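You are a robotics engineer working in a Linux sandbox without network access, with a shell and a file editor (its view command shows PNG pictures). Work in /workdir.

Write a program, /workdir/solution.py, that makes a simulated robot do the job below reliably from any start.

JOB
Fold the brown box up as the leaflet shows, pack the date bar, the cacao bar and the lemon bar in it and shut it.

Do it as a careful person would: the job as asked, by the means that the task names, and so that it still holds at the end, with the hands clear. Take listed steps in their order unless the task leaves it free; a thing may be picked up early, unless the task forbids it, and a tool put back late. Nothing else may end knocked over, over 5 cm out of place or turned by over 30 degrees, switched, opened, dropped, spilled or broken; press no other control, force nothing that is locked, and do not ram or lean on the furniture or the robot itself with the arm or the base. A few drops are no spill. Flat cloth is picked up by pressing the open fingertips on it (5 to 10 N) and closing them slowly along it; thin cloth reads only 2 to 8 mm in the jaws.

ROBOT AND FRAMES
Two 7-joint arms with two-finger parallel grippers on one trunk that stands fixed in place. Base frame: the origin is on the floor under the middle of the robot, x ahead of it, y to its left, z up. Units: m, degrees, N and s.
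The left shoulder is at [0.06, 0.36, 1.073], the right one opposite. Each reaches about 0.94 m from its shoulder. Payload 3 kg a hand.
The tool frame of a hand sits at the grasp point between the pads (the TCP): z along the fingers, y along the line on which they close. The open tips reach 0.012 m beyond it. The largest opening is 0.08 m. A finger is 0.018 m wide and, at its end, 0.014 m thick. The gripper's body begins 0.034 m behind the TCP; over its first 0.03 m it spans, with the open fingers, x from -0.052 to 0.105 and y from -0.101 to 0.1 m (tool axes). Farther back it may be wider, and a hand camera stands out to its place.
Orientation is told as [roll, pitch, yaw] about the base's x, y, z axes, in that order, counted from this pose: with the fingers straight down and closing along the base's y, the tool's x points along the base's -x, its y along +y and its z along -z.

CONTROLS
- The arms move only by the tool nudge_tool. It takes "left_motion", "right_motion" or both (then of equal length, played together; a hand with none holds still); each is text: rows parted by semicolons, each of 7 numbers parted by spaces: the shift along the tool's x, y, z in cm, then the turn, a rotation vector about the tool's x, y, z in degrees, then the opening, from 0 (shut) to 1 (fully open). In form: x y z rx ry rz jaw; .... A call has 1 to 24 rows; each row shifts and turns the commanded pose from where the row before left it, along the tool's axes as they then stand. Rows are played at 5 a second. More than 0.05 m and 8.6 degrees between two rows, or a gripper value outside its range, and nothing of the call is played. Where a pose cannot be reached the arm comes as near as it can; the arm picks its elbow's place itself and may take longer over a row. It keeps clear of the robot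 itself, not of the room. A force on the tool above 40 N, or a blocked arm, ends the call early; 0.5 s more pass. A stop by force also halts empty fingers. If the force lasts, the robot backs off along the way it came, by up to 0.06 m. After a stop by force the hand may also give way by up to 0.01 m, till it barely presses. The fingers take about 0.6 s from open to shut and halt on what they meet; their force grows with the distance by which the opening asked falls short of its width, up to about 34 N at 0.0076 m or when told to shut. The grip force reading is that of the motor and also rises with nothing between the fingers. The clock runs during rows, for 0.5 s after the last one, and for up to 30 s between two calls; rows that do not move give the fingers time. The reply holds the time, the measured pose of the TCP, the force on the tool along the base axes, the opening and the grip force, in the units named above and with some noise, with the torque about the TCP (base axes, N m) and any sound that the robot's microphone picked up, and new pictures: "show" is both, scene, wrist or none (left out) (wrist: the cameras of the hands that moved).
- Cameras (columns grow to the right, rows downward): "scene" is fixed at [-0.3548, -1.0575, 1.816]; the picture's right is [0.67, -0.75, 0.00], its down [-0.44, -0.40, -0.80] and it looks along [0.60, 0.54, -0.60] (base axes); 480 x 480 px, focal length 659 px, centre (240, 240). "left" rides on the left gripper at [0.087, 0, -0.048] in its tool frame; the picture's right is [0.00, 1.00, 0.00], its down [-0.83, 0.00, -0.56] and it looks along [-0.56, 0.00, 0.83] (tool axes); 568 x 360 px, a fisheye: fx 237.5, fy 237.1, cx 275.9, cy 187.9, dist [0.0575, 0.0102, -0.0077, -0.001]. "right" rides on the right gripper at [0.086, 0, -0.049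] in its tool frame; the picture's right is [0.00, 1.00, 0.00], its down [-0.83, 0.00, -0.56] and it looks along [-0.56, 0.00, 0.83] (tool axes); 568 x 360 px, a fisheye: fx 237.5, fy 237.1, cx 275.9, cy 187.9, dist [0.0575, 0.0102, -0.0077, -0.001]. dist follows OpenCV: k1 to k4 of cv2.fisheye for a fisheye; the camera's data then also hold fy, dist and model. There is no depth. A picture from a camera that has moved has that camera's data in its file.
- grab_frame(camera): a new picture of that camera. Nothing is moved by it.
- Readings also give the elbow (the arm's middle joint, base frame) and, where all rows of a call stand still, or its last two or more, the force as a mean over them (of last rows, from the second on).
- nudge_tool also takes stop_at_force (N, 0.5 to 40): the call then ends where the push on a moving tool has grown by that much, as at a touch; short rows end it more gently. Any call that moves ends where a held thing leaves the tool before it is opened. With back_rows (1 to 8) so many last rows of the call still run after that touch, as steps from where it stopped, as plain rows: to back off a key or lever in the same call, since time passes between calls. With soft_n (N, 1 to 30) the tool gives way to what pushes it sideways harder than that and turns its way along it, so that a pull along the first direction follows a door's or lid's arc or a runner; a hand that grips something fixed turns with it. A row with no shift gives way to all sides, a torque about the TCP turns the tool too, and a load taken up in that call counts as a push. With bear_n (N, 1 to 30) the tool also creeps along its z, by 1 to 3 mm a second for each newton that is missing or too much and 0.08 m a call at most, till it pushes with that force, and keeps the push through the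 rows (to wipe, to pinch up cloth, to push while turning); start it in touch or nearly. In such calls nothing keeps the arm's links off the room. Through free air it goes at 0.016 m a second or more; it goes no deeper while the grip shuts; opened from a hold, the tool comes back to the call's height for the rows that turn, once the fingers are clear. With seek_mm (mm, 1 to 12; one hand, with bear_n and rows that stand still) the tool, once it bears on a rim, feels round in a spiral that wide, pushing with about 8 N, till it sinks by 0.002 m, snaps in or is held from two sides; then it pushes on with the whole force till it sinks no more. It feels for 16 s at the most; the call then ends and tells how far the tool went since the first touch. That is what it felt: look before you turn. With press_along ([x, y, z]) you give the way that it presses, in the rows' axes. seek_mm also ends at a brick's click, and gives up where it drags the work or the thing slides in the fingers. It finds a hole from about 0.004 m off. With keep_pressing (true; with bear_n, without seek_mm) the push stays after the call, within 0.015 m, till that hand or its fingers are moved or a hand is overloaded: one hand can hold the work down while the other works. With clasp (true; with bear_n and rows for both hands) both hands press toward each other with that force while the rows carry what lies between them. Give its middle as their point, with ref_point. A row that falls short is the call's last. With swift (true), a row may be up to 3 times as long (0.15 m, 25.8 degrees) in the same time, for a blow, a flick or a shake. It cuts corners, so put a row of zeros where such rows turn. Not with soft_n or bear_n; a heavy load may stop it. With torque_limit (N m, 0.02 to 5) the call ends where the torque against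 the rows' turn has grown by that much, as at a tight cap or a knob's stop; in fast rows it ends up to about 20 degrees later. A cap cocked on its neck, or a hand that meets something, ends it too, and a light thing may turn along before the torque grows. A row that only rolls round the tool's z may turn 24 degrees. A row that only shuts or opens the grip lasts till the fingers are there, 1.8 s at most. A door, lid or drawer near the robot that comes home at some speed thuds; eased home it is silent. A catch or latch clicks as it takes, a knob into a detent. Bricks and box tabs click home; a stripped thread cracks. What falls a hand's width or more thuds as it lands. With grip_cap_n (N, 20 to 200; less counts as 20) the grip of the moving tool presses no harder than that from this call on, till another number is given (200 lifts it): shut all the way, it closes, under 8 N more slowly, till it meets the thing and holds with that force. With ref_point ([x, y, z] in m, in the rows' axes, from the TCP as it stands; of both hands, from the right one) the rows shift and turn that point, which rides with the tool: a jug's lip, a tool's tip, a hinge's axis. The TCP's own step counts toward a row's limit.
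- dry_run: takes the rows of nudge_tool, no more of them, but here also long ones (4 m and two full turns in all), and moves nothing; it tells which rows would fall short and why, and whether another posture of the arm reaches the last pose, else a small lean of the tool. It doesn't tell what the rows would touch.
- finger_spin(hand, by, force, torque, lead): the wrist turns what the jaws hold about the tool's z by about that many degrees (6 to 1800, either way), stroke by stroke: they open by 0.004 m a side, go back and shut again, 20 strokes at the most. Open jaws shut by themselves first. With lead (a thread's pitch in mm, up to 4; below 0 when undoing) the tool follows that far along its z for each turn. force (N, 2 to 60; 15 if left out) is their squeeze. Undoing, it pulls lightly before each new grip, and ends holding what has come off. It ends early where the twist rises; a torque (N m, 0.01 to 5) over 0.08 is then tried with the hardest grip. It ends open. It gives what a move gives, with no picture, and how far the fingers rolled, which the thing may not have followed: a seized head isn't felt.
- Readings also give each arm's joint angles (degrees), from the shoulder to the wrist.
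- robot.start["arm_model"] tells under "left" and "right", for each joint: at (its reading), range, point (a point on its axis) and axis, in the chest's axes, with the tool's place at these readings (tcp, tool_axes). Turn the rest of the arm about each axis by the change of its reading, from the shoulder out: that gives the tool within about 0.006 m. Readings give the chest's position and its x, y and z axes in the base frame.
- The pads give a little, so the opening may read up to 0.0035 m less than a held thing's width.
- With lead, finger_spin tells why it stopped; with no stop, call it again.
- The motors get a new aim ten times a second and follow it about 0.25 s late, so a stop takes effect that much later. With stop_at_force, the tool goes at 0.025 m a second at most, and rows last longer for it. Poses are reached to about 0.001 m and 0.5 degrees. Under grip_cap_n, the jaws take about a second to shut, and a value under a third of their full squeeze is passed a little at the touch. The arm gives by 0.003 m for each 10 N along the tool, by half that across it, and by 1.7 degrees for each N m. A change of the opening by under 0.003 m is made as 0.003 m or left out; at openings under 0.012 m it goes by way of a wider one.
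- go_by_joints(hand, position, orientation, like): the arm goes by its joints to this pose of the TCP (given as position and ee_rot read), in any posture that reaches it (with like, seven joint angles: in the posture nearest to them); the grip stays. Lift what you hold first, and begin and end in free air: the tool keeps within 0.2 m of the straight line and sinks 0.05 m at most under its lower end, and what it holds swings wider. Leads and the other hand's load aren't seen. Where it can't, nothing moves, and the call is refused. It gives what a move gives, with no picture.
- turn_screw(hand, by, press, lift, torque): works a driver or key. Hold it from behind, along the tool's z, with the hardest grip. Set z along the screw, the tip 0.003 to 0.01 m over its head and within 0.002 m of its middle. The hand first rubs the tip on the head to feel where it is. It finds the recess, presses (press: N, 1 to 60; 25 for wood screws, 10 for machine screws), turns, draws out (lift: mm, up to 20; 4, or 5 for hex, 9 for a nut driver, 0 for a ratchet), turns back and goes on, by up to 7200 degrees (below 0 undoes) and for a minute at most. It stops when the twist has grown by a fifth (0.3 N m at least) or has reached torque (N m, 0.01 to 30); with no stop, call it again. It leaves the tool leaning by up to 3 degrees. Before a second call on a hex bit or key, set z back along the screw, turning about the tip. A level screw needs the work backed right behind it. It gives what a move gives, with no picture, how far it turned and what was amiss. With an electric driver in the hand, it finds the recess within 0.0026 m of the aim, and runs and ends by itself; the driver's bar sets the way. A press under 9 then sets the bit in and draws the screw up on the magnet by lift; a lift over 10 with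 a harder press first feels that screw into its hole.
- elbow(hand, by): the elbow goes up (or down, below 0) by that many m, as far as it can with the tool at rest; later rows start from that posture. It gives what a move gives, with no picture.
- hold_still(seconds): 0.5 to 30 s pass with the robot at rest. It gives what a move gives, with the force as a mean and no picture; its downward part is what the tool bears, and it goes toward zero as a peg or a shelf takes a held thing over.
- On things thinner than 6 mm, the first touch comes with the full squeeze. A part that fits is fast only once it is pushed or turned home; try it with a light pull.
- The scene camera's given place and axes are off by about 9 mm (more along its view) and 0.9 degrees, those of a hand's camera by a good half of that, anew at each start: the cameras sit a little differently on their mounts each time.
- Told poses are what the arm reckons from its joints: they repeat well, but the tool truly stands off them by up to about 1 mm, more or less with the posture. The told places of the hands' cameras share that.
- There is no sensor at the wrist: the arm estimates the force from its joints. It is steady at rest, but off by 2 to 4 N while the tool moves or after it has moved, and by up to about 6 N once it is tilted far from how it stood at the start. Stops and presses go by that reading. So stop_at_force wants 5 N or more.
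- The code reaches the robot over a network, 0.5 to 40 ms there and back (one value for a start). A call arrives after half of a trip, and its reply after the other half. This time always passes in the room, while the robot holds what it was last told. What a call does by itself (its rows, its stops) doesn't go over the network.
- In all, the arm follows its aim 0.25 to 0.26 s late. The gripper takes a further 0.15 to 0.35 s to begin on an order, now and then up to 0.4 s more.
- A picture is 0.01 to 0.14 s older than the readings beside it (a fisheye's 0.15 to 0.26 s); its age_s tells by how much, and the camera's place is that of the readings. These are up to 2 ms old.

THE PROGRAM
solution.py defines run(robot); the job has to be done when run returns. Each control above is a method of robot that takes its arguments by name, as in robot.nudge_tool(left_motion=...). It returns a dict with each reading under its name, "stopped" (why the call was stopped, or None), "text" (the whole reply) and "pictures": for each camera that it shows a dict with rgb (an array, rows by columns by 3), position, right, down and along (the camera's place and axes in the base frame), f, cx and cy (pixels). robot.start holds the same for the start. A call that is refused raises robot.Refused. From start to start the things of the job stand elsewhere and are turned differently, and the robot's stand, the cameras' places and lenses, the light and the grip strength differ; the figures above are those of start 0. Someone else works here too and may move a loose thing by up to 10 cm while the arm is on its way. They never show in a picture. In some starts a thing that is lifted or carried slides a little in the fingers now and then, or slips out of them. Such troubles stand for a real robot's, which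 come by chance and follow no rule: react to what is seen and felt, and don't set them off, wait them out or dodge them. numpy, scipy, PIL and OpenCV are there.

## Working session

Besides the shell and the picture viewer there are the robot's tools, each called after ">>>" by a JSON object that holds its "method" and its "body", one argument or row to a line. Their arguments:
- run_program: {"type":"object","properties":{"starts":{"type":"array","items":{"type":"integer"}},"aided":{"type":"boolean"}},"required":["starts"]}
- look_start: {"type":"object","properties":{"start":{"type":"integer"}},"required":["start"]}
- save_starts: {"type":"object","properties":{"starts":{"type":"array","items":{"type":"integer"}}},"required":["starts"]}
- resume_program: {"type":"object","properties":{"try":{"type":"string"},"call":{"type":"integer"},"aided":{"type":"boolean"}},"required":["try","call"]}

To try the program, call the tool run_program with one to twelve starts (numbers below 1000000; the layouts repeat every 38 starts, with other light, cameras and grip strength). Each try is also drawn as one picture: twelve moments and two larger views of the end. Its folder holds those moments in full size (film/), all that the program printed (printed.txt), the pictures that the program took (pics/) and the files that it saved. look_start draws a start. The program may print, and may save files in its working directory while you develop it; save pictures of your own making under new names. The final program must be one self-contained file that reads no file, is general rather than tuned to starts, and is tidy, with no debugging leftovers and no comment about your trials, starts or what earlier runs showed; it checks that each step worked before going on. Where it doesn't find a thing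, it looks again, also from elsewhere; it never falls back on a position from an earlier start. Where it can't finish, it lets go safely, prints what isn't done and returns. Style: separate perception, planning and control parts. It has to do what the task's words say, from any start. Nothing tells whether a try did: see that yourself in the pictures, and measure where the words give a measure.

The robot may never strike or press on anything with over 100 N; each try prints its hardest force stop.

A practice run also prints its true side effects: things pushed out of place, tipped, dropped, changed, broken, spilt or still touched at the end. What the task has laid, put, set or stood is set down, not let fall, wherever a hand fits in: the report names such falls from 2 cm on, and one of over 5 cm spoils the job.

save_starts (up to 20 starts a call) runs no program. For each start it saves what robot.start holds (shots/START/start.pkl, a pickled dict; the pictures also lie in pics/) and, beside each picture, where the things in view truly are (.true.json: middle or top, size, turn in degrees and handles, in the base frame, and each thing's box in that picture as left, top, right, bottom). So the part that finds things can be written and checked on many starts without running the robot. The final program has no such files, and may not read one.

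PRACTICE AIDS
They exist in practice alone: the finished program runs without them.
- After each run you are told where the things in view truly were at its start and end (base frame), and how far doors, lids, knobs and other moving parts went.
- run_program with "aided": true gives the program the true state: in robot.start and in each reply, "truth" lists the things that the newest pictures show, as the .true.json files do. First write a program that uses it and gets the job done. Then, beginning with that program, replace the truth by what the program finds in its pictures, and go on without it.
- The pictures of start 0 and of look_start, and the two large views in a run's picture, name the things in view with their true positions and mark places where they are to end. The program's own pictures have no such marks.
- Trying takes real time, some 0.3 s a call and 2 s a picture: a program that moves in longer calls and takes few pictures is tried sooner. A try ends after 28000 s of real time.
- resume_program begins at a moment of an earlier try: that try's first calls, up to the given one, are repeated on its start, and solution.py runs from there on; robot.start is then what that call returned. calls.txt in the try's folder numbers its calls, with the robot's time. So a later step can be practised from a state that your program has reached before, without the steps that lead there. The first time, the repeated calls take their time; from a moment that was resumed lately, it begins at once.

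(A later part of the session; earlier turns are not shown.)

>>> {"method": "run_program", "body": {
  "starts": [1,3,11,37,13,8],
  "aided": true
}}

```text
start 1: the program ran to its end; ended at 937 s after 489 calls; force stops 2, the hardest at 44 N; side effects: none; picture: runs/030_start1/film.png
truly, at the start (base frame, m): brown box middle [0.642, -0.163, 0.741], turned 176.0 degrees; date bar middle [0.613, 0.154, 0.749], turned 143.0 degrees; brown box inside top [0.642, -0.164, 0.743], turned 176.0 degrees; cacao bar middle [0.695, 0.129, 0.749], turned 174.0 degrees; lemon bar middle [0.808, 0.141, 0.749], turned -93.0 degrees; brown box right side middle [0.539, -0.156, 0.741], turned to 0.0 degrees (shut 90.0, open 0.0); pothos cutting middle [0.669, 0.285, 0.824], turned -20.0 degrees; brown box right front ear middle [0.546, -0.061, 0.741], turned to -0.0 degrees (shut 90.0, open 0.0); brown box right back ear middle [0.533, -0.248, 0.741], turned to 0.0 degrees (shut 90.0, open 0.0); pothos cutting middle [0.723, 0.285, 0.824], turned 20.0 degrees; brown box front wall middle [0.648, -0.07, 0.741], turned to -0.0 degrees (shut 90.0, open 0.0); brown box back wall middle [0.636, -0.256, 0.741], turned to -0.0 degrees (shut 90.0, open 0.0); brown box wall top middle [0.65, -0.045, 0.741], turned to -0.0 degrees (shut 90.0, open 0.0); glass tube middle [0.669, 0.375, 0.813], turned -90.0 degrees; brown box inner wall middle [0.652, -0.02, 0.741], turned to 0.0 degrees (shut 90.0, open 0.0); brown box right lid wing middle [0.537, -0.34, 0.741], turned to 0.0 degrees (shut 90.0, open 0.0)
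truly, at the end (base frame, m): brown box middle [0.613, -0.126, 0.741], turned 163.0 degrees; date bar middle [0.562, -0.107, 0.752], turned -17.0 degrees; brown box inside top [0.612, -0.128, 0.743], turned 163.0 degrees; cacao bar middle [0.665, -0.142, 0.752], turned 165.0 degrees; lemon bar middle [0.614, -0.126, 0.752], turned 163.0 degrees; pothos cutting middle [0.669, 0.285, 0.824], turned -20.0 degrees; pothos cutting middle [0.723, 0.285, 0.824], turned 20.0 degrees; glass tube middle [0.669, 0.375, 0.813], turned -90.0 degrees; brown box lid flap middle [0.574, -0.255, 0.912], turned to 60.6 degrees (shut 90.0, open 0.0); cutting holder middle [0.75, 0.285, 0.777], turned -90.0 degrees; brown box wall top middle [0.633, -0.061, 0.785], turned to 87.3 degrees (shut 90.0, open 0.0); pothos cutting middle [0.777, 0.285, 0.824], turned -5.0 degrees; glass tube middle [0.723, 0.375, 0.813], turned -90.0 degrees; brown box lid middle [0.577, -0.244, 0.836], turned to 21.8 degrees (shut 90.0, open 0.0); brown box front wall middle [0.634, -0.058, 0.763], turned to 89.3 degrees (shut 90.0, open 0.0); brown box right side middle [0.535, -0.103, 0.763], turned to 89.8 degrees (shut 90.0, open 0.0)
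truly, parts that move: brown box right side turns from 90 (shut) to 0 (open) degrees: 0 at the start, 0 to 135.7 on the way, 89.8 at the end; brown box right front ear turns from 90 (shut) to 0 (open) degrees: -0 at the start, -2.2 to 172.1 on the way, 89.5 at the end; brown box right back ear turns from 90 (shut) to 0 (open) degrees: 0 at the start, -2.2 to 172.1 on the way, 92.3 at the end; brown box front wall turns from 90 (shut) to 0 (open) degrees: -0 at the start, -0.3 to 92.6 on the way, 89.3 at the end; brown box back wall turns from 90 (shut) to 0 (open) degrees: -0 at the start, -1 to 90.9 on the way, 48.2 at the end; brown box wall top turns from 90 (shut) to 0 (open) degrees: -0 at the start, -0 to 98.2 on the way, 87.3 at the end; brown box inner wall turns from 90 (shut) to 0 (open) degrees: 0 at the start, 0 to 108 on the way, 91.8 at the end; brown box right lid wing turns from 90 (shut) to 0 (open) degrees: 0 at the start, 0 to 172 on the way, 88.2 at the end
 deg)e(1.5 -1.5 0)
      . bar lemon 1.26 0.252 True (809.5, 139.5, 87.0 deg)
picked    t 853.5 | l e(0.3 -1.2 0.1) F(0.2 1.2 1.3) w31.7 g13 | r e(0.5 1.3 0.0) F(-2.8 -0.9 0.0) w55.7 g0
over      t 862.0 | l e(0.1 0.4 1.3) F(0.4 1.4 -0.7) w31.7 g12 | r e(0.5 1.4 0.1) F(-2.3 -0.7 1.0) w55.7 g0
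placed    t 867.4 | l e(-0.3 0.1 1.9) F(0.7 1.7 -0.5) w39.7 g0 | r e(0.5 1.3 -0.1) F(-2.2 -0.5 0.9) w55.7 g0
    LOOK t 874 (606.2, -145.2, 163.2 deg) err(1.2 0.8 0.2) lw=89/69/66
      . areas [0.] ; share 0.89
    BARS d(552.5, -126.0, 152.5 deg)e(-1.5 0.0 -10) c(657.5, -159.0, 165.5 deg)e(1.5 2.0 -0) l(606.0, -147.0, 161.5 deg)e(0.0 -2.0 -2)
      . bar lemon 0.76 0.282 True (606.0, -147.0, 161.5 deg)
== 9 shutting the lid t 874.4
entered   t 885.0 | l e(2.1 0.8 5.0) F(-3.2 1.4 10.3) w0.0 g34 | r e(-1.2 0.1 -0.2) F(-0.7 -0.7 0.9) w55.7 g0
lifted    t 891.0 | l e(2.3 1.0 4.9) F(-1.6 1.0 9.2) w0.0 g34 | r e(-2.0 -0.3 1.3) F(-2.2 -2.5 3.8) w55.7 g0
  > stopped in row 12 (right hand): the force on the tool passed its limit at 44 N (the readings are from after the stop); the commanded pose is now the measured one
  > HALT stopped in row 12 (right hand): the force on the tool passed its limit at 44 N (the readings are from after the stop); the commanded pose is now the measured one
    LOOK t 929 (609.8, -135.4, 163.4 deg) err(-3.2 -9.4 0.4) f=84/84/61 lw=89/89/60 bw=87/82/48 l=94/88/22
      . GOAL pack (603.0, -145.0, 163.0 deg) ; areas [     0.   -915. -10231.  -8159. -41182. -49182.] ; share 0.52 ; areas [     0.   -929. -10240.  -8267. -41358. -49209.] ; share 0.52 ; areas [     0.   -479. -10896. -10534. -40669. -49776.] ; share 0.52 ; areas [     0.  -1235. -10129.  -5462. -40149. -48174.] ; share 0.52 ; areas [    0.  -869. -1758.  -150.  -150.  -150.] ; share 0.41 ; areas [    0.  -869. -1758.  -150.  -150.  -150.] ; share 0.41 ; areas [     0.   -915. -10231.  -8159. -41182. -49182.] ; share 0.52 ; areas [     0.   -232.  -3199. -70602. -62654. -55803.] ; share 0.55 ; areas
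    LOOK t 932 (615.5, -120.6, 163.2 deg) err(2.5 5.4 0.2) fw=89/96/89 f=84/84/61 lw=89/89/60 bw=87/87/48 l=94/94/22
      . areas [     0.   -482.  -9111. -18675. -45912. -52773.] ; share 0.54 ; areas [     0.   -436.  -8696. -19361. -46112. -52732.] ; share 0.56 ; areas [     0.   -583.  -9326. -18982. -46108. -52802.] ; share 0.54 ; areas [     0.  -1746. -15822.    108. -11713. -26583.] ; share 0.47 ; areas [     0.  -2305. -16839.  -1460.  -7996. -23997.] ; share 0.63
== 10 end t 932.0

start 3: the program ran to its end; ended at 896 s after 472 calls; force stops 0; side effects: none; picture: runs/030_start3/film.png
truly, at the start (base frame, m): brown box middle [0.736, -0.271, 0.741], turned 151.0 degrees; date bar middle [0.596, 0.132, 0.749], turned 150.0 degrees; brown box inside top [0.736, -0.273, 0.743], turned 151.0 degrees; cacao bar middle [0.81, 0.029, 0.749], turned 3.0 degrees; lemon bar middle [0.609, 0.006, 0.749], turned 179.0 degrees; pothos cutting middle [0.669, 0.235, 0.824], turned -20.0 degrees; brown box right lid wing middle [0.565, -0.386, 0.741], turned to 0.0 degrees (shut 90.0, open 0.0); brown box right back ear middle [0.601, -0.302, 0.741], turned to 0.0 degrees (shut 90.0, open 0.0); pothos cutting middle [0.723, 0.235, 0.824], turned 20.0 degrees; glass tube middle [0.669, 0.325, 0.813], turned -90.0 degrees; brown box right side middle [0.646, -0.221, 0.741], turned to 0.0 degrees (shut 90.0, open 0.0); brown box lid middle [0.648, -0.429, 0.741], turned to 0.0 degrees (shut 90.0, open 0.0); glass tube middle [0.723, 0.325, 0.813], turned -90.0 degrees; pothos cutting middle [0.777, 0.235, 0.824], turned -5.0 degrees; brown box back wall middle [0.691, -0.353, 0.741], turned to -0.0 degrees (shut 90.0, open 0.0); cutting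 holder middle [0.75, 0.235, 0.777], turned -90.0 degrees
truly, at the end (base frame, m): brown box middle [0.605, -0.159, 0.741], turned 164.0 degrees; date bar middle [0.552, -0.145, 0.752], turned 159.0 degrees; brown box inside top [0.605, -0.161, 0.743], turned 164.0 degrees; cacao bar middle [0.657, -0.177, 0.752], turned -13.0 degrees; lemon bar middle [0.604, -0.161, 0.752], turned 163.0 degrees; pothos cutting middle [0.669, 0.235, 0.824], turned -20.0 degrees; pothos cutting middle [0.723, 0.235, 0.824], turned 20.0 degrees; glass tube middle [0.669, 0.325, 0.813], turned -90.0 degrees; glass tube middle [0.723, 0.325, 0.813], turned -90.0 degrees; cutting holder middle [0.75, 0.235, 0.777], turned -90.0 degrees; pothos cutting middle [0.777, 0.235, 0.824], turned -5.0 degrees; brown box wall top middle [0.624, -0.094, 0.785], turned to 86.9 degrees (shut 90.0, open 0.0); glass tube middle [0.777, 0.325, 0.813], turned -90.0 degrees; tube holder middle [0.75, 0.325, 0.755], turned -90.0 degrees; brown box front wall middle [0.625, -0.09, 0.763], turned to 89.3 degrees (shut 90.0, open 0.0); brown box inner wall middle [0.623, -0.097, 0.764], turned to 92.1 degrees (shut 90.0, open 0.0)
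truly, parts that move: brown box right lid wing turns from 90 (shut) to 0 (open) degrees: 0 at the start, 0 to 172 on the way, 88.3 at the end; brown box right back ear turns from 90 (shut) to 0 (open) degrees: 0 at the start, -2.5 to 172 on the way, 89.4 at the end; brown box right side turns from 90 (shut) to 0 (open) degrees: 0 at the start, 0 to 135.8 on the way, 89.9 at the end; brown box lid turns from 90 (shut) to 0 (open) degrees: 0 at the start, -0.6 to 95.1 on the way, 95.1 at the end; brown box back wall turns from 90 (shut) to 0 (open) degrees: -0 at the start, -1 to 90.6 on the way, 87.5 at the end; brown box front wall turns from 90 (shut) to 0 (open) degrees: -0 at the start, -0.2 to 92.2 on the way, 89.3 at the end; brown box right front ear turns from 90 (shut) to 0 (open) degrees: -0 at the start, -2.5 to 172 on the way, 89.5 at the end; brown box left back ear turns from 90 (shut) to 0 (open) degrees: 0 at the start, -2.5 to 172 on the way, 90 at the end
K t 825 (603.8, -161.6, 163.4 deg) err(-0.2 0.4 0.4)
      . areas [0.] ; share 0.92
    BARS d(549.0, -148.5, 154.0 deg)e(-2.0 -1.5 -5) c(656.5, -178.5, 168.5 deg)e(0.5 0.5 2) l(610.0, -10.5, 0.0 deg)e(1.0 -2.5 0)
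      . bar cacao 1.02 0.275 True (656.5, -178.5, 168.5 deg)
    BARS d(549.0, -148.5, 154.0 deg)e(-2.0 -1.5 -5) c(656.5, -178.5, 168.5 deg)e(0.5 0.5 2) l(610.0, -8.0, 0.0 deg)e(1.0 0.0 0)
      . bar lemon 1.25 0.247 True (610.0, -8.0, 0.0 deg)
picked    t 839.3 | l e(0.3 -0.3 0.4) F(1.5 -0.5 -0.2) w31.9 g12 | r e(-0.9 -0.4 -0.1) F(1.5 3.2 0.5) w56.3 g0
over      t 843.6 | l e(0.2 -0.1 0.4) F(0.4 0.4 0.1) w31.9 g11 | r e(-0.8 -0.5 -0.1) F(1.2 3.1 0.6) w56.3 g0
placed    t 848.6 | l e(-0.2 0.2 0.4) F(0.6 -0.3 -1.2) w39.8 g0 | r e(-0.8 -0.5 -0.2) F(1.5 2.9 0.7) w56.3 g0
    LOOK t 856 (603.7, -161.8, 163.3 deg) err(-0.3 0.2 0.3)
      . areas [0.] ; share 0.94
    BARS d(549.0, -148.5, 154.0 deg)e(-2.0 -1.5 -5) c(656.5, -178.5, 168.5 deg)e(0.5 0.5 2) l(602.5, -166.0, 161.5 deg)e(-0.5 -3.0 -2)
      . bar lemon 0.8 0.28 True (602.5, -166.0, 161.5 deg)
== 9 shutting the lid t 855.7
entered   t 865.0 | l e(0.5 -0.7 7.0) F(-7.1 2.2 15.1) w0.0 g21 | r e(-0.6 0.1 -0.8) F(1.3 0.4 2.0) w56.3 g0
lifted    t 871.0 | l e(0.9 -0.8 7.0) F(-6.2 1.0 15.0) w0.0 g22 | r e(0.0 0.6 0.4) F(0.2 0.0 2.5) w56.5 g0
lowered   t 875.9 | l e(1.0 -0.3 0.5) F(-0.2 0.7 0.6) w0.0 g22 | r e(-0.2 -0.4 0.2) F(1.1 0.4 5.0) w56.4 g0
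met       t 877.6 | l e(0.8 -0.2 0.3) F(-0.9 0.7 0.2) w0.0 g22 | r e(-0.1 -0.2 0.2) F(1.6 0.7 3.7) w56.3 g0
tucked    t 878.9 | l e(1.8 1.2 1.1) F(1.9 4.2 2.0) w0.0 g22 | r e(-0.2 -2.3 -0.1) F(-0.8 -3.5 3.1) w57.2 g2
in        t 880.2 | l e(0.7 1.0 -0.7) F(1.3 3.8 -0.1) w0.0 g23 | r e(0.0 -1.2 1.3) F(-0.5 -1.2 6.7) w56.6 g1
away      t 881.7 | l e(0.8 -0.1 0.9) F(-0.9 -0.6 -0.2) w0.0 g22 | r e(0.3 -0.2 1.2) F(0.5 0.5 6.3) w56.8 g1
pressed   t 882.4 | l e(0.6 -0.9 0.6) F(0.1 0.3 -0.7) w0.0 g22 | r e(-0.2 0.6 0.3) F(-0.3 1.6 3.6) w56.4 g0
pressed   t 883.1 | l e(0.5 -0.4 0.6) F(0.0 0.4 -0.7) w0.0 g22 | r e(-0.3 0.1 0.5) F(1.2 3.9 3.5) w56.6 g1
pressed   t 883.8 | l e(0.5 -0.6 0.8) F(0.1 0.7 0.2) w0.0 g22 | r e(-0.1 0.5 1.3) F(0.2 1.8 5.7) w56.4 g0
done      t 886.5 | l e(0.7 -0.4 0.5) F(0.7 0.6 0.7) w0.0 g22 | r e(-0.1 0.1 -1.4) F(1.1 1.2 1.8) w56.3 g0
    LOOK t 893 (605.3, -159.2, 163.4 deg) err(0.3 -0.2 -0.6) f=84/84/61
      . GOAL pack (603.0, -145.0, 163.0 deg) ; areas [     0.  -2005. -16339. -17936. -38570. -47591.] ; share 0.95
== 10 end t 892.8

start 11: the program ran to its end; ended at 724 s after 379 calls; force stops 0; side effects: none; picture: runs/030_start11/film.png
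truly, at the start (base frame, m): brown box middle [0.741, -0.163, 0.741], turned 19.0 degrees; date bar middle [0.849, 0.137, 0.749], turned -32.0 degrees; brown box inside top [0.74, -0.162, 0.743], turned 19.0 degrees; cacao bar middle [0.628, 0.21, 0.749], turned -114.0 degrees; lemon bar middle [0.851, 0.26, 0.749], turned -100.0 degrees; pothos cutting middle [0.669, 0.385, 0.824], turned -20.0 degrees; pothos cutting middle [0.723, 0.385, 0.824], turned 20.0 degrees; brown box left side middle [0.643, -0.198, 0.741], turned to 0.0 degrees (shut 90.0, open 0.0); brown box left back ear middle [0.613, -0.11, 0.741], turned to 0.0 degrees (shut 90.0, open 0.0); glass tube middle [0.669, 0.475, 0.813], turned -90.0 degrees; brown box left front ear middle [0.675, -0.287, 0.741], turned to -0.0 degrees (shut 90.0, open 0.0); pothos cutting middle [0.777, 0.385, 0.824], turned -5.0 degrees; brown box back wall middle [0.71, -0.075, 0.741], turned to -0.0 degrees (shut 90.0, open 0.0); brown box front wall middle [0.772, -0.251, 0.741], turned to -0.0 degrees (shut 90.0, open 0.0); glass tube middle [0.723, 0.475, 0.813], turned -90.0 degrees; cutting holder middle [0.75, 0.385, 0.777], turned -90.0 degrees
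truly, at the end (base frame, m): brown box middle [0.604, -0.145, 0.741], turned 163.0 degrees; date bar middle [0.849, 0.137, 0.749], turned -32.0 degrees; brown box inside top [0.603, -0.147, 0.743], turned 163.0 degrees; cacao bar middle [0.628, 0.21, 0.749], turned -114.0 degrees; lemon bar middle [0.851, 0.26, 0.749], turned -100.0 degrees; brown box wall top middle [0.623, -0.08, 0.785], turned to 88.1 degrees (shut 90.0, open 0.0); brown box front wall middle [0.624, -0.076, 0.763], turned to 89.3 degrees (shut 90.0, open 0.0); brown box inner wall middle [0.622, -0.083, 0.764], turned to 90.9 degrees (shut 90.0, open 0.0); pothos cutting middle [0.723, 0.385, 0.824], turned 20.0 degrees; brown box left side middle [0.682, -0.169, 0.763], turned to 89.0 degrees (shut 90.0, open 0.0); pothos cutting middle [0.777, 0.385, 0.824], turned -5.0 degrees; pothos cutting middle [0.669, 0.385, 0.824], turned -20.0 degrees; box leaflet middle [1.017, -0.045, 0.873], turned -86.0 degrees; pothos cutting middle [0.831, 0.385, 0.824], turned 10.0 degrees; brown box right side middle [0.526, -0.122, 0.763], turned to 90.0 degrees (shut 90.0, open 0.0); cutting holder middle [0.75, 0.385, 0.777], turned -90.0 degrees
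truly, parts that move: brown box left side turns from 90 (shut) to 0 (open) degrees: 0 at the start, 0 to 134.7 on the way, 89 at the end; brown box left back ear turns from 90 (shut) to 0 (open) degrees: 0 at the start, -1 to 172 on the way, 91.7 at the end; brown box left front ear turns from 90 (shut) to 0 (open) degrees: -0 at the start, -1 to 172 on the way, 89.5 at the end; brown box back wall turns from 90 (shut) to 0 (open) degrees: -0 at the start, -1.4 to 82.8 on the way, 27.8 at the end; brown box front wall turns from 90 (shut) to 0 (open) degrees: -0 at the start, -0.3 to 92.3 on the way, 89.3 at the end; brown box lid flap turns from 90 (shut) to 0 (open) degrees: 0 at the start, 0 to 123.8 on the way, 61.7 at the end; brown box left lid wing turns from 90 (shut) to 0 (open) degrees: 0 at the start, 0 to 172 on the way, 89.2 at the end; brown box lid turns from 90 (shut) to 0 (open) degrees: 0 at the start, -1.3 to 13.1 on the way, -0.3 at the end
e(-0.0 -0.7 9.1) F(-4.1 -1.8 25.3) w0.0 g26
lifted    t 610.6 | l e(-0.7 1.5 1.2) F(-1.6 5.8 2.7) w0.0 g25 | r e(0.5 -1.1 9.1) F(-3.1 -2.6 24.1) w0.0 g26
over      t 612.7 | l e(1.2 4.4 7.9) F(-5.5 14.0 18.9) w0.0 g25 | r e(1.0 -1.6 9.3) F(-2.5 -5.5 24.2) w0.0 g26
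    LOOK t 622 (714.5, -201.4, -270.7 deg) err(0.5 1.6 0.3) f=61/62/0
      . GOAL lid (711.0, -200.0, 90.0 deg) ; areas [    0. -2514. -2498.] ; share 0.98
entered   t 631.8 | l e(1.1 -1.2 9.8) F(-5.9 3.0 17.4) w0.0 g25 | r e(-0.2 -0.1 0.5) F(1.0 -2.3 -0.5) w0.0 g26
lifted    t 633.5 | l e(1.6 -0.6 10.6) F(-6.4 3.2 19.0) w0.0 g24 | r e(-0.2 -1.7 -0.3) F(1.3 -5.6 -3.6) w0.0 g27
over      t 635.7 | l e(3.1 0.4 10.3) F(-2.1 5.0 17.4) w0.0 g25 | r e(0.2 -6.2 7.1) F(-3.0 -16.4 17.2) w0.0 g26
    LOOK t 647 (715.7, -202.8, -271.8 deg) err(-0.3 2.2 0.2) f=61/61/0 lw=89/90/0
      . GOAL lid (711.0, -200.0, 90.0 deg) ; areas [    0. -2567. -2527.] ; share 0.98
== 7 raising the back wall t 647.3
gripped   t 654.5 | l e(0.4 0.0 0.3) F(-1.2 2.0 1.0) w0.0 g24 | r e(-0.2 0.0 0.4) F(1.1 -0.2 -0.7) w2.6 g34
carried   t 657.6 | l e(0.3 0.0 0.3) F(-0.8 2.2 1.4) w0.0 g24 | r e(-0.1 -0.8 -0.1) F(3.3 -0.3 -0.6) w2.6 g34
    LOOK t 664 (603.1, -144.5, -196.8 deg) err(1.1 0.5 0.2) f=61/61/0
      . GOAL pack (603.0, -145.0, 163.0 deg) ; areas [0.] ; share 0.95
entered   t 676.7 | l e(1.2 -0.5 9.5) F(-6.1 3.6 21.1) w0.0 g24 | r e(-0.3 -0.9 0.7) F(-0.7 -3.4 0.5) w0.0 g26
lifted    t 681.4 | l e(1.5 -0.7 9.5) F(-5.1 3.4 20.7) w0.0 g25 | r e(0.7 -0.5 -0.4) F(0.9 -3.6 -3.3) w0.0 g27
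over      t 684.9 | l e(1.6 -0.8 9.5) F(-4.5 2.7 19.8) w0.0 g25 | r e(1.6 0.1 -0.3) F(-0.1 -3.1 -0.8) w0.0 g26
    LOOK t 697 (604.7, -144.7, -196.7 deg) err(0.7 0.3 0.3)
      . areas [     0. -14103.] ; share 0.96
== 8 packing the bars t 697.4
    BARS d(771.5, -462.0, 9.0 deg)e(-77.5 -599.0 41) c(628.5, 211.5, 65.5 deg)e(0.5 1.5 -0) l(852.5, 260.5, 81.5 deg)e(1.5 0.5 2)
      . bar date 0.86 0.144 False (762.5, -476.0, -4.5 deg) ; bar date 1.16 0.195 False (851.0, 137.5, 147.0 deg) ; bar date 0.46 0.006 False (706.0, -429.0, 87.0 deg) ; bar date 1.15 0.206 False (850.5, 137.5, 147.0 deg) ; bar date 0.78 0.223 True (771.5, -462.0, 9.0 deg) ; bar cacao 1.48 0.302 True (628.5, 211.5, 65.5 deg) ; bar lemon 1.24 0.151 False (851.0, 260.5, 81.5 deg) ; bar lemon 1.24 0.151 False (851.0, 260.5, 81.5 deg) ; bar lemon 1.02 0.147 False (849.5, 260.5, 59.0 deg) ; bar lemon 1.08 0.162 True (852.5, 260.5, 81.5 deg)
TROUBLE the date bar cannot be reached

start 37: the program ran to its end; ended at 934 s after 491 calls; force stops 0; side effects: none; picture: runs/030_start37/film.png
truly, at the start (base frame, m): brown box middle [0.693, -0.139, 0.741], turned -147.0 degrees; date bar middle [0.611, 0.066, 0.749], turned -129.0 degrees; brown box inside top [0.694, -0.14, 0.743], turned -147.0 degrees; cacao bar middle [0.712, 0.155, 0.749], turned -22.0 degrees; lemon bar middle [0.867, 0.188, 0.749], turned -70.0 degrees; pothos cutting middle [0.669, 0.285, 0.824], turned -20.0 degrees; pothos cutting middle [0.723, 0.285, 0.824], turned 20.0 degrees; glass tube middle [0.669, 0.375, 0.813], turned -90.0 degrees; glass tube middle [0.723, 0.375, 0.813], turned -90.0 degrees; pothos cutting middle [0.777, 0.285, 0.824], turned -5.0 degrees; cutting holder middle [0.75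, 0.285, 0.777], turned -90.0 degrees; glass tube middle [0.777, 0.375, 0.813], turned -90.0 degrees; brown box right side middle [0.606, -0.195, 0.741], turned to 0.0 degrees (shut 90.0, open 0.0); brown box right front ear middle [0.555, -0.115, 0.741], turned to -0.0 degrees (shut 90.0, open 0.0); pothos cutting middle [0.831, 0.285, 0.824], turned 10.0 degrees; tube holder middle [0.75, 0.375, 0.755], turned -90.0 degrees
truly, at the end (base frame, m): brown box middle [0.604, -0.147, 0.741], turned 163.0 degrees; date bar middle [0.553, -0.13, 0.752], turned 165.0 degrees; brown box inside top [0.604, -0.149, 0.743], turned 163.0 degrees; cacao bar middle [0.656, -0.164, 0.752], turned -19.0 degrees; lemon bar middle [0.867, 0.188, 0.749], turned -70.0 degrees; brown box lid flap middle [0.538, -0.367, 0.838], turned to 60.4 degrees (shut 90.0, open 0.0); pothos cutting middle [0.669, 0.285, 0.824], turned -20.0 degrees; pothos cutting middle [0.723, 0.285, 0.824], turned 20.0 degrees; brown box lid middle [0.556, -0.31, 0.791], turned to -0.3 degrees (shut 90.0, open 0.0); brown box left lid wing middle [0.631, -0.327, 0.807], turned to 88.6 degrees (shut 90.0, open 0.0); glass tube middle [0.669, 0.375, 0.813], turned -90.0 degrees; brown box right lid wing middle [0.483, -0.283, 0.807], turned to 88.5 degrees (shut 90.0, open 0.0); pothos cutting middle [0.777, 0.285, 0.824], turned -5.0 degrees; brown box right front ear middle [0.572, -0.066, 0.763], turned to 89.5 degrees (shut 90.0, open 0.0); cutting holder middle [0.75, 0.285, 0.777], turned -90.0 degrees; glass tube middle [0.723, 0.375, 0.813], turned -90.0 degrees
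truly, parts that move: brown box right side turns from 90 (shut) to 0 (open) degrees: 0 at the start, 0 to 135.2 on the way, 89.6 at the end; brown box right front ear turns from 90 (shut) to 0 (open) degrees: -0 at the start, -1.5 to 172 on the way, 89.5 at the end; brown box inner wall turns from 90 (shut) to 0 (open) degrees: 0 at the start, 0 to 108.4 on the way, 90.1 at the end; brown box wall top turns from 90 (shut) to 0 (open) degrees: -0 at the start, -0 to 97.7 on the way, 89 at the end; brown box right back ear turns from 90 (shut) to 0 (open) degrees: 0 at the start, -1.5 to 172 on the way, 91.2 at the end; brown box front wall turns from 90 (shut) to 0 (open) degrees: -0 at the start, -0.2 to 92.6 on the way, 89.3 at the end; brown box back wall turns from 90 (shut) to 0 (open) degrees: -0 at the start, -1 to 82.8 on the way, 27.1 at the end; brown box left side turns from 90 (shut) to 0 (open) degrees: 0 at the start, 0 to 137 on the way, 89 at the end
0.0 deg)e(1.0 -0.5 0)
      . bar date 1.33 0.279 True (612.5, 65.0, 50.0 deg) ; bar cacao 1.2 0.317 True (713.5, 156.0, 157.0 deg) ; bar lemon 0.78 0.105 False (869.0, 188.0, 110.0 deg) ; bar lemon 0.45 0.002 False (868.5, 322.0, 141.5 deg) ; bar lemon 0.79 0.109 False (868.0, 187.5, 111.5 deg) ; bar lemon 0.96 0.147 True (868.0, 187.5, 110.0 deg)
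    BARS d(613.5, 64.0, 51.5 deg)e(2.5 -2.0 0) c(713.5, 156.0, 157.0 deg)e(1.5 1.0 -1) l(868.0, 187.5, 110.0 deg)e(1.0 -0.5 0)
      . bar date 1.36 0.248 True (613.5, 64.0, 51.5 deg)
picked    t 836.4 | l e(-0.1 -0.3 0.1) F(1.8 0.5 0.6) w31.6 g6 | r e(0.0 0.9 -0.6) F(-1.6 2.4 -1.2) w55.6 g0
over      t 842.6 | l e(1.0 0.2 0.2) F(1.7 -0.4 -0.2) w31.6 g6 | r e(0.1 1.0 -0.6) F(-0.1 1.0 -1.8) w55.6 g0
placed    t 847.8 | l e(0.5 0.3 0.9) F(0.4 0.3 0.1) w39.8 g0 | r e(0.1 0.9 -0.7) F(-1.9 0.5 -3.1) w55.6 g0
shoved    t 855.6 | l e(-0.3 -0.6 0.4) F(0.2 -0.1 0.5) w0.0 g18 | r e(0.0 0.9 -0.6) F(0.3 -0.6 -2.2) w55.6 g0
    LOOK t 864 (605.1, -146.7, -196.8 deg) err(1.1 0.3 0.2)
      . areas [0.] ; share 0.93
    BARS d(553.0, -128.5, 176.0 deg)e(0.0 1.5 11) c(713.5, 156.0, 157.0 deg)e(1.5 1.0 -1) l(868.0, 187.5, 110.0 deg)e(1.0 -0.5 0)
      . bar date 0.84 0.312 True (553.0, -128.5, 176.0 deg)
pressed   t 879.4 | l e(0.7 -0.0 2.8) F(-1.2 -0.3 6.1) w0.0 g19 | r e(-1.1 -0.6 -0.6) F(0.1 0.3 -0.6) w55.6 g0
pulled    t 880.7 | l e(1.2 0.8 2.7) F(0.3 1.6 6.4) w0.0 g18 | r e(-1.2 -0.6 -0.5) F(-0.7 -0.2 0.6) w55.6 g0
    BARS d(553.0, -128.5, 176.0 deg)e(0.0 1.5 11) c(710.0, 126.0, 157.0 deg)e(-1.0 0.0 0) l(868.0, 187.5, 110.0 deg)e(1.0 -0.5 0)
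      . PULL cacao [717. 160.  29.  45.   7.  -7.   0.] (713.5, 126.0, 157.0 deg) ; bar cacao 1.34 0.235 True (710.0, 126.0, 157.0 deg)
picked    t 894.7 | l e(-0.7 -0.1 0.2) F(0.1 -0.9 0.2) w31.8 g8 | r e(-0.3 -0.8 -0.3) F(-0.8 1.0 -1.5) w55.6 g0
over      t 899.4 | l e(-0.5 -0.4 0.7) F(0.9 0.0 1.5) w31.8 g8 | r e(-0.3 -0.7 -0.3) F(2.2 -0.1 1.3) w55.6 g0
placed    t 904.4 | l e(-0.6 -0.3 1.3) F(1.0 0.2 0.5) w39.8 g0 | r e(-0.2 -0.8 -0.4) F(2.6 -0.8 0.1) w55.6 g0
shoved    t 912.4 | l e(0.4 0.8 0.1) F(0.3 0.2 0.5) w0.0 g18 | r e(-0.5 -0.5 -0.2) F(0.2 1.1 -1.9) w55.6 g0
    LOOK t 921 (605.3, -146.8, -196.9 deg) err(1.3 0.2 0.1)
      . areas [0.] ; share 0.93
    BARS d(553.0, -128.5, 176.0 deg)e(0.0 1.5 11) c(657.5, -164.0, 161.5 deg)e(1.5 0.0 0) l(868.0, 187.5, 110.0 deg)e(1.0 -0.5 0)
      . bar cacao 1.05 0.29 True (657.5, -164.0, 161.5 deg)
TROUBLE the lemon bar cannot be reached

start 13: the program ran to its end; ended at 590 s after 319 calls; force stops 3, the hardest at 40 N; side effects: none; picture: runs/030_start13/film.png
truly, at the start (base frame, m): brown box middle [0.722, -0.226, 0.741], turned 167.0 degrees; date bar middle [0.597, -0.035, 0.749], turned 76.0 degrees; brown box inside top [0.722, -0.228, 0.743], turned 167.0 degrees; cacao bar middle [0.87, 0.085, 0.749], turned -105.0 degrees; lemon bar middle [0.717, 0.002, 0.749], turned -170.0 degrees; pothos cutting middle [0.669, 0.185, 0.824], turned -20.0 degrees; pothos cutting middle [0.723, 0.185, 0.824], turned 20.0 degrees; glass tube middle [0.669, 0.275, 0.813], turned -90.0 degrees; pothos cutting middle [0.777, 0.185, 0.824], turned -5.0 degrees; glass tube middle [0.723, 0.275, 0.813], turned -90.0 degrees; cutting holder middle [0.75, 0.185, 0.777], turned -90.0 degrees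; pothos cutting middle [0.831, 0.185, 0.824], turned 10.0 degrees; glass tube middle [0.777, 0.275, 0.813], turned -90.0 degrees; brown box right back ear middle [0.601, -0.292, 0.741], turned to 0.0 degrees (shut 90.0, open 0.0); brown box right lid wing middle [0.589, -0.383, 0.741], turned to 0.0 degrees (shut 90.0, open 0.0); tube holder middle [0.75, 0.275, 0.755], turned -90.0 degrees
truly, at the end (base frame, m): brown box middle [0.629, -0.205, 0.742], turned 165.0 degrees; date bar middle [0.596, -0.076, 0.749], turned 75.0 degrees; brown box inside top [0.628, -0.207, 0.743], turned 165.0 degrees; cacao bar middle [0.87, 0.085, 0.749], turned -105.0 degrees; lemon bar middle [0.718, 0.005, 0.749], turned -169.0 degrees; brown box left back ear middle [0.677, -0.287, 0.771], turned to 92.3 degrees (shut 90.0, open 0.0); pothos cutting middle [0.669, 0.185, 0.824], turned -20.0 degrees; brown box left side middle [0.716, -0.228, 0.761], turned to 66.6 degrees (shut 90.0, open 0.0); brown box right back ear middle [0.547, -0.253, 0.77], turned to 92.7 degrees (shut 90.0, open 0.0); brown box back wall middle [0.605, -0.295, 0.742], turned to -0.0 degrees (shut 90.0, open 0.0); brown box left front ear middle [0.709, -0.156, 0.772], turned to 90.7 degrees (shut 90.0, open 0.0); glass tube middle [0.669, 0.275, 0.813], turned -90.0 degrees; pothos cutting middle [0.723, 0.185, 0.824], turned 20.0 degrees; brown box left lid wing middle [0.672, -0.407, 0.742], turned to 0.4 degrees (shut 90.0, open 0.0); brown box lid middle [0.582, -0.38, 0.742], turned to -0.0 degrees (shut 90.0, open 0.0); brown box right side middle [0.542, -0.182, 0.762], turned to 68.3 degrees (shut 90.0, open 0.0)
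truly, parts that move: brown box right back ear turns from 90 (shut) to 0 (open) degrees: 0 at the start, -2.9 to 172 on the way, 92.7 at the end; brown box right lid wing turns from 90 (shut) to 0 (open) degrees: 0 at the start, 0 to 0.3 on the way, 0.3 at the end; brown box right side turns from 90 (shut) to 0 (open) degrees: 0 at the start, 0 to 136.1 on the way, 68.3 at the end; brown box back wall turns from 90 (shut) to 0 (open) degrees: -0 at the start, -0.8 to 0.8 on the way, -0 at the end; brown box front wall turns from 90 (shut) to 0 (open) degrees: -0 at the start, -0.2 to 79 on the way, 35.1 at the end; brown box right front ear turns from 90 (shut) to 0 (open) degrees: -0 at the start, -2.9 to 172 on the way, 92.8 at the end; brown box lid turns from 90 (shut) to 0 (open) degrees: 0 at the start, -0.2 to 0.2 on the way, -0 at the end; brown box left side turns from 90 (shut) to 0 (open) degrees: 0 at the start, 0 to 137 on the way, 66.6 at the end
-0.9 -0.9) F(0.3 0.6 -0.1) w0.0 g19 | r e(0.7 -0.4 -0.1) F(-0.7 -0.7 1.0) w2.7 g24
upright   t 488.3 | l e(-0.2 -0.9 -0.8) F(0.7 0.7 0.3) w0.0 g19 | r e(1.0 0.1 2.7) F(-1.9 -0.6 8.1) w2.7 g24
  > stopped in row 4 (left hand): the force on the tool passed its limit at 40 N (the readings are from after the stop); the commanded pose is now the measured one
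  > HALT stopped in row 4 (left hand): the force on the tool passed its limit at 40 N (the readings are from after the stop); the commanded pose is now the measured one
    LOOK t 509 (630.4, -205.9, 164.7 deg) err(1.4 0.1 -0.3) rfe=92/92/0 fw=38/38/0
      . areas [    0.  9080. 16915. 18250.] ; share 0.89
gripped   t 516.2 | l e(0.5 -0.1 -0.3) F(-0.8 -0.5 -0.4) w30.9 g0 | r e(0.5 0.2 -0.8) F(0.9 -1.0 0.1) w2.7 g24
upright   t 517.7 | l e(0.3 -0.1 -0.2) F(-0.6 -0.6 -0.6) w30.9 g0 | r e(0.7 0.4 2.2) F(-1.4 1.2 10.2) w2.7 g24
  > stopped in row 4 (left hand): the force on the tool passed its limit at 40 N (the readings are from after the stop); the commanded pose is now the measured one
  > HALT stopped in row 4 (left hand): the force on the tool passed its limit at 40 N (the readings are from after the stop); the commanded pose is now the measured one
    LOOK t 538 (640.0, -210.5, 164.6 deg) err(1.0 -0.5 -0.4) rfe=92/93/0 fw=38/38/0
      . GOAL roll (630.0, -204.4, 165.0 deg) ; areas [    0.  9070. 16916. 18303.] ; share 0.90
gripped   t 545.9 | l e(0.6 0.9 0.5) F(-0.5 0.2 0.1) w30.9 g0 | r e(-0.1 -0.2 0.6) F(-1.0 0.3 2.8) w2.7 g24
carried   t 546.8 | l e(0.5 0.8 0.5) F(-0.2 -0.4 -0.5) w30.9 g0 | r e(0.0 -0.4 0.5) F(-0.2 -1.5 2.7) w2.7 g24
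    LOOK t 554 (620.6, -201.2, 164.9 deg) err(0.6 -0.2 -0.1) rfe=92/92/0 fw=38/38/0
      . GOAL roll (630.0, -204.4, 165.0 deg) ; areas [0.] ; share 0.91
gripped   t 561.1 | l e(0.8 0.6 0.2) F(0.4 0.1 0.5) w30.9 g0 | r e(-0.3 -0.5 -0.9) F(-1.0 -0.5 0.7) w2.7 g24
upright   t 562.6 | l e(0.7 0.5 0.3) F(0.4 -0.6 0.2) w30.9 g0 | r e(0.3 -0.4 2.2) F(-2.9 0.7 6.2) w2.7 g24
  > stopped in row 4 (left hand): the force on the tool passed its limit at 40 N (the readings are from after the stop); the commanded pose is now the measured one
  > HALT stopped in row 4 (left hand): the force on the tool passed its limit at 40 N (the readings are from after the stop); the commanded pose is now the measured one
    LOOK t 583 (629.2, -205.2, 165.2 deg) err(0.2 -0.2 0.2) rfe=92/93/0 fw=38/38/0
      . areas [    0.  9380. 17229. 18578.] ; share 0.89
TROUBLE the card does not stay folded

start 8: the program ran to its end; ended at 824 s after 430 calls; force stops 0; side effects: none; picture: runs/030_start8/film.png
truly, at the start (base frame, m): brown box middle [0.713, -0.129, 0.741], turned -162.0 degrees; date bar middle [0.659, 0.159, 0.749], turned -159.0 degrees; brown box inside top [0.714, -0.13, 0.743], turned -162.0 degrees; cacao bar middle [0.788, 0.049, 0.749], turned -103.0 degrees; lemon bar middle [0.912, 0.134, 0.749], turned 139.0 degrees; pothos cutting middle [0.669, 0.285, 0.824], turned -20.0 degrees; brown box right side middle [0.615, -0.161, 0.741], turned to 0.0 degrees (shut 90.0, open 0.0); brown box right front ear middle [0.585, -0.071, 0.741], turned to -0.0 degrees (shut 90.0, open 0.0); pothos cutting middle [0.723, 0.285, 0.824], turned 20.0 degrees; glass tube middle [0.669, 0.375, 0.813], turned -90.0 degrees; brown box right back ear middle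 [0.645, -0.249, 0.741], turned to 0.0 degrees (shut 90.0, open 0.0); pothos cutting middle [0.777, 0.285, 0.824], turned -5.0 degrees; glass tube middle [0.723, 0.375, 0.813], turned -90.0 degrees; brown box front wall middle [0.684, -0.04, 0.741], turned to -0.0 degrees (shut 90.0, open 0.0); brown box wall top middle [0.676, -0.017, 0.741], turned to -0.0 degrees (shut 90.0, open 0.0); cutting holder middle [0.75, 0.285, 0.777], turned -90.0 degrees
truly, at the end (base frame, m): brown box middle [0.604, -0.146, 0.741], turned 163.0 degrees; date bar middle [0.659, 0.159, 0.749], turned -159.0 degrees; brown box inside top [0.604, -0.148, 0.743], turned 163.0 degrees; cacao bar middle [0.788, 0.049, 0.749], turned -103.0 degrees; lemon bar middle [0.912, 0.134, 0.749], turned 139.0 degrees; brown box lid flap middle [0.539, -0.365, 0.84], turned to 61.3 degrees (shut 90.0, open 0.0); pothos cutting middle [0.723, 0.285, 0.824], turned 20.0 degrees; pothos cutting middle [0.777, 0.285, 0.824], turned -5.0 degrees; pothos cutting middle [0.669, 0.285, 0.824], turned -20.0 degrees; brown box lid middle [0.556, -0.308, 0.792], turned to -0.2 degrees (shut 90.0, open 0.0); brown box left lid wing middle [0.631, -0.325, 0.808], turned to 88.6 degrees (shut 90.0, open 0.0); brown box right lid wing middle [0.483, -0.281, 0.808], turned to 88.2 degrees (shut 90.0, open 0.0); pothos cutting middle [0.831, 0.285, 0.824], turned 10.0 degrees; brown box wall top middle [0.624, -0.08, 0.785], turned to 87.7 degrees (shut 90.0, open 0.0); brown box left front ear middle [0.676, -0.096, 0.763], turned to 89.5 degrees (shut 90.0, open 0.0); cutting holder middle [0.75, 0.285, 0.777], turned -90.0 degrees
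truly, parts that move: brown box right side turns from 90 (shut) to 0 (open) degrees: 0 at the start, 0 to 133.9 on the way, 89.9 at the end; brown box right front ear turns from 90 (shut) to 0 (open) degrees: -0 at the start, -0.1 to 172 on the way, 89.5 at the end; brown box right back ear turns from 90 (shut) to 0 (open) degrees: 0 at the start, -0.3 to 172 on the way, 91.6 at the end; brown box front wall turns from 90 (shut) to 0 (open) degrees: -0 at the start, -0.3 to 92.3 on the way, 89.3 at the end; brown box wall top turns from 90 (shut) to 0 (open) degrees: -0 at the start, -0 to 97 on the way, 87.7 at the end; brown box inner wall turns from 90 (shut) to 0 (open) degrees: 0 at the start, 0 to 108.3 on the way, 91.3 at the end; brown box back wall turns from 90 (shut) to 0 (open) degrees: -0 at the start, -1 to 82.6 on the way, 27.5 at the end; brown box left side turns from 90 (shut) to 0 (open) degrees: 0 at the start, 0 to 136.8 on the way, 88.9 at the end
] ; share 0.98
entered   t 708.6 | l e(-0.1 -0.1 1.1) F(0.6 -0.2 0.1) w0.0 g22 | r e(-0.6 -0.0 9.2) F(-7.4 -0.8 27.2) w0.0 g22
lifted    t 710.4 | l e(0.2 2.7 1.3) F(0.0 4.1 -3.9) w0.0 g22 | r e(0.4 -0.2 9.1) F(-5.6 -1.6 26.2) w0.0 g22
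over      t 712.5 | l e(1.4 4.3 7.7) F(-2.0 12.1 11.2) w0.0 g22 | r e(0.5 -0.4 9.1) F(-4.6 -2.7 25.7) w0.0 g21
    LOOK t 724 (711.2, -202.0, -270.8 deg) err(-0.8 1.0 0.2)
      . GOAL lid (710.0, -200.0, 90.0 deg) ; areas [    0. -2559. -2481.] ; share 0.95
entered   t 733.5 | l e(1.3 -1.4 9.0) F(-6.7 1.3 16.0) w0.0 g22 | r e(-0.7 0.7 0.3) F(-1.7 -1.2 1.3) w0.0 g24
lifted    t 735.2 | l e(2.6 -0.5 9.4) F(-3.7 1.5 16.6) w0.0 g22 | r e(-0.2 -1.2 -0.0) F(-1.5 -5.3 -1.4) w0.0 g24
over      t 737.3 | l e(2.9 -0.1 9.6) F(-2.6 3.3 15.4) w0.0 g22 | r e(0.5 -6.4 6.6) F(-5.4 -16.3 17.7) w0.0 g23
    LOOK t 748 (712.7, -204.0, -271.7 deg) err(-0.3 1.0 0.3) lw=89/89/0
      . GOAL lid (710.0, -200.0, 90.0 deg) ; areas [    0. -2559. -2530.] ; share 0.96
== 7 raising the back wall t 747.6
gripped   t 754.9 | l e(1.1 0.0 -0.1) F(0.4 -3.3 -0.6) w0.0 g22 | r e(0.3 -0.2 -0.3) F(0.1 -1.7 0.5) w2.8 g30
carried   t 758.0 | l e(1.1 0.0 -0.1) F(-2.3 -2.7 -2.4) w0.0 g22 | r e(0.3 -0.9 -0.1) F(1.2 0.3 5.2) w2.5 g30
    LOOK t 765 (603.5, -144.3, -196.8 deg) err(0.5 0.7 0.2)
      . GOAL pack (603.0, -145.0, 163.0 deg) ; areas [0.] ; share 0.94
entered   t 778.8 | l e(1.2 -1.7 9.1) F(-5.4 -0.5 17.1) w0.0 g22 | r e(-1.4 -0.8 0.6) F(-1.7 -4.7 0.7) w0.0 g24
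lifted    t 783.5 | l e(1.6 -1.8 9.1) F(-4.4 -1.1 16.6) w0.0 g22 | r e(0.3 -1.0 0.4) F(-0.8 -1.9 0.6) w0.0 g24
over      t 786.1 | l e(1.7 -1.9 9.1) F(-3.9 -1.2 16.4) w0.0 g22 | r e(0.6 -1.6 -0.2) F(-2.4 -1.7 1.1) w0.0 g24
    LOOK t 800 (604.7, -145.3, -196.7 deg) err(0.7 0.7 0.3)
      . areas [     0. -14795.] ; share 0.95
== 8 packing the bars t 800.1
    BARS d(659.0, 160.0, 21.5 deg)e(0.0 1.0 0) c(788.5, 49.0, 77.0 deg)e(0.5 0.0 0) l(910.5, 132.5, 137.0 deg)e(-1.5 -1.5 -2)
      . bar date 1.36 0.244 True (659.0, 160.0, 21.5 deg) ; bar cacao 1.18 0.312 True (788.5, 49.0, 77.0 deg) ; bar lemon 0.83 0.047 False (911.5, 132.5, 138.5 deg) ; bar lemon 0.44 0.002 False (867.5, 319.5, 140.0 deg) ; bar lemon 1.28 0.16 False (910.5, 132.5, 138.5 deg) ; bar lemon 1.29 0.148 False (911.5, 133.0, 138.5 deg) ; bar lemon 0.48 0.001 True (850.0, 304.5, 171.5 deg) ; bar lemon 0.7 0.098 False (909.0, 118.5, 20.0 deg) ; bar lemon 1.18 0.161 True (910.5, 132.5, 137.0 deg)
TROUBLE the date bar cannot be reached
```

```bash
cd /workdir/runs; for s in 1 3 11 37 13 8; do echo "--- $s"; grep -E "CAL" 030_start$s/printed.txt | sed 's/ ; bar.*//' | cut -c1-250; grep -E "^==" 030_start$s/printed.txt | awk '{printf "%s:%s ", $2, $NF}'; echo; grep -c LOOK 030_start$s/printed.txt; grep -E "^  >" 030_start$s/printed.txt | cut -c1-90 | sort | uniq -c; done; ls 030_start1 030_start1/pics | head -30
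```

```text
--- 1
      . areas [0.] ; share 0.94 ; edge votes 56.0 ; CAL [0.91 0.93 0.91 0.94 0.98] [[-3.5, 0.4, 10.9, 0.1, -0.2, 0.1], [-1.4, 3.1, -1.9, 0.0, 0.3, -0.2]] (641.6, -162.0, 176.1 deg) 530.0
0:0.0 1:30.5 2:74.1 3:131.2 4:474.9 5:508.3 6:591.9 7:689.2 8:741.7 9:874.4 10:932.0 
35
      2   > HALT a pose is out of reach
      1   > HALT stopped in row 12 (right hand): the force on the tool passed its limit at 44 N (t
      1   > HALT stopped in row 6 (left hand): the force on the tool passed its limit at 40 N (the
      1   > heard: click, click
      1   > right hand out of reach, approached as far as the arm can: row 13 (row 13: joint 3, 7 
      1   > right hand out of reach, approached as far as the arm can: row 8 (row 8: joint 3, 7 at
      1   > stopped in row 12 (right hand): the force on the tool passed its limit at 44 N (the re
      1   > stopped in row 6 (left hand): the force on the tool passed its limit at 40 N (the read
--- 3
      . areas [0.] ; share 0.99 ; edge votes 118.0 ; CAL [0.91 0.93 0.9  0.97 0.98] [[0.7, 3.2, 1.1, -0.2, -0.5, -0.0], [8.1, 2.1, 1.5, -0.0, 0.0, -0.4]] (736.5, -271.3, 150.5 deg) 530.0
0:0.0 1:32.6 2:85.5 3:145.7 4:400.6 5:464.0 6:563.7 7:657.4 8:707.3 9:855.7 10:892.8 
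32
      1   > HALT a pose is out of reach
      1   > heard: click, click
      1   > left hand out of reach, approached as far as the arm can: row 4 (row 4: the arm would 
--- 11
      . areas [0.] ; share 0.57 ; areas [0.] ; share 0.66 ; edge votes 185.0 ; CAL [0.99 0.98 0.98 0.96 0.91] [[-3.0, 1.9, -6.4, 0.4, -0.3, -0.3], [3.6, 0.2, -12.1, 0.1, -0.4, -0.1]] (741.4, -162.9, 19.4 deg) 531.0
0:0.0 1:34.8 2:84.1 3:158.8 4:420.6 5:470.0 6:553.7 7:647.3 8:697.4 
27
      2   > HALT a pose is out of reach
      1   > heard: click, click
      1   > right hand out of reach, approached as far as the arm can: row 13 (row 13: joint 3, 7 
      1   > right hand out of reach, approached as far as the arm can: row 8 (row 8: joint 3, 7 at
--- 37
      . areas [0.] ; share 0.61 ; edge votes 163.0 ; CAL [0.94 0.92 0.9  0.91 0.99] [[-2.8, 5.5, 2.6, 0.0, 0.2, -0.0], [-1.4, -0.1, -11.8, 0.2, -0.3, 0.6]] (693.1, -138.3, -147.2 deg) 530.0
0:0.0 1:31.2 2:89.0 3:147.2 4:520.6 5:585.6 6:669.7 7:761.6 8:812.8 
37
      2   > HALT a pose is out of reach
      1   > heard: click, click
      1   > right hand out of reach, approached as far as the arm can: row 13 (row 13: joint 3, 7 
      1   > right hand out of reach, approached as far as the arm can: row 8 (row 8: joint 3, 7 at
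--- 13
      . areas [0.] ; share 0.99 ; edge votes 146.0 ; CAL [0.9  0.9  0.9  0.95 0.98] [[2.0, 2.4, -1.2, 0.1, 0.4, -0.0], [4.4, 1.4, 1.2, -0.0, 0.0, 0.0]] (723.4, -226.2, 166.6 deg) 530.0
0:0.0 1:31.5 2:78.9 3:137.8 4:383.6 5:461.7 
26
      3   > HALT stopped in row 4 (left hand): the force on the tool passed its limit at 40 N (the
      3   > stopped in row 4 (left hand): the force on the tool passed its limit at 40 N (the read
--- 8
      . areas [0.] ; share 0.89 ; edge votes 177.0 ; CAL [0.94 0.92 0.9  0.9  0.98] [[-1.1, 0.7, -13.2, 0.1, 0.1, 0.1], [2.9, -2.2, -1.2, 0.0, -0.1, 0.3]] (713.0, -127.9, -161.6 deg) 530.0
0:0.0 1:33.8 2:92.8 3:149.5 4:520.4 5:569.2 6:654.9 7:747.6 8:800.1 
34
      2   > HALT a pose is out of reach
      1   > heard: click, click
      1   > right hand out of reach, approached as far as the arm can: row 13 (row 13: joint 3, 7 
      1   > right hand out of reach, approached as far as the arm can: row 8 (row 8: joint 3, 7 at
030_start1:
calls.txt
film
film.png
pics
printed.txt
solution.py
state_0.pkl
state_1.pkl
state_10.pkl
state_2.pkl
state_3.pkl
state_4.pkl
state_5.pkl
state_6.pkl
state_7.pkl
state_8.pkl
state_9.pkl

030_start1/pics:
000_left.json
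000_left.png
000_right.json
000_right.png
000_scene.json
000_scene.png
006_right.json
006_right.png
009_right.json
009_right.png
```

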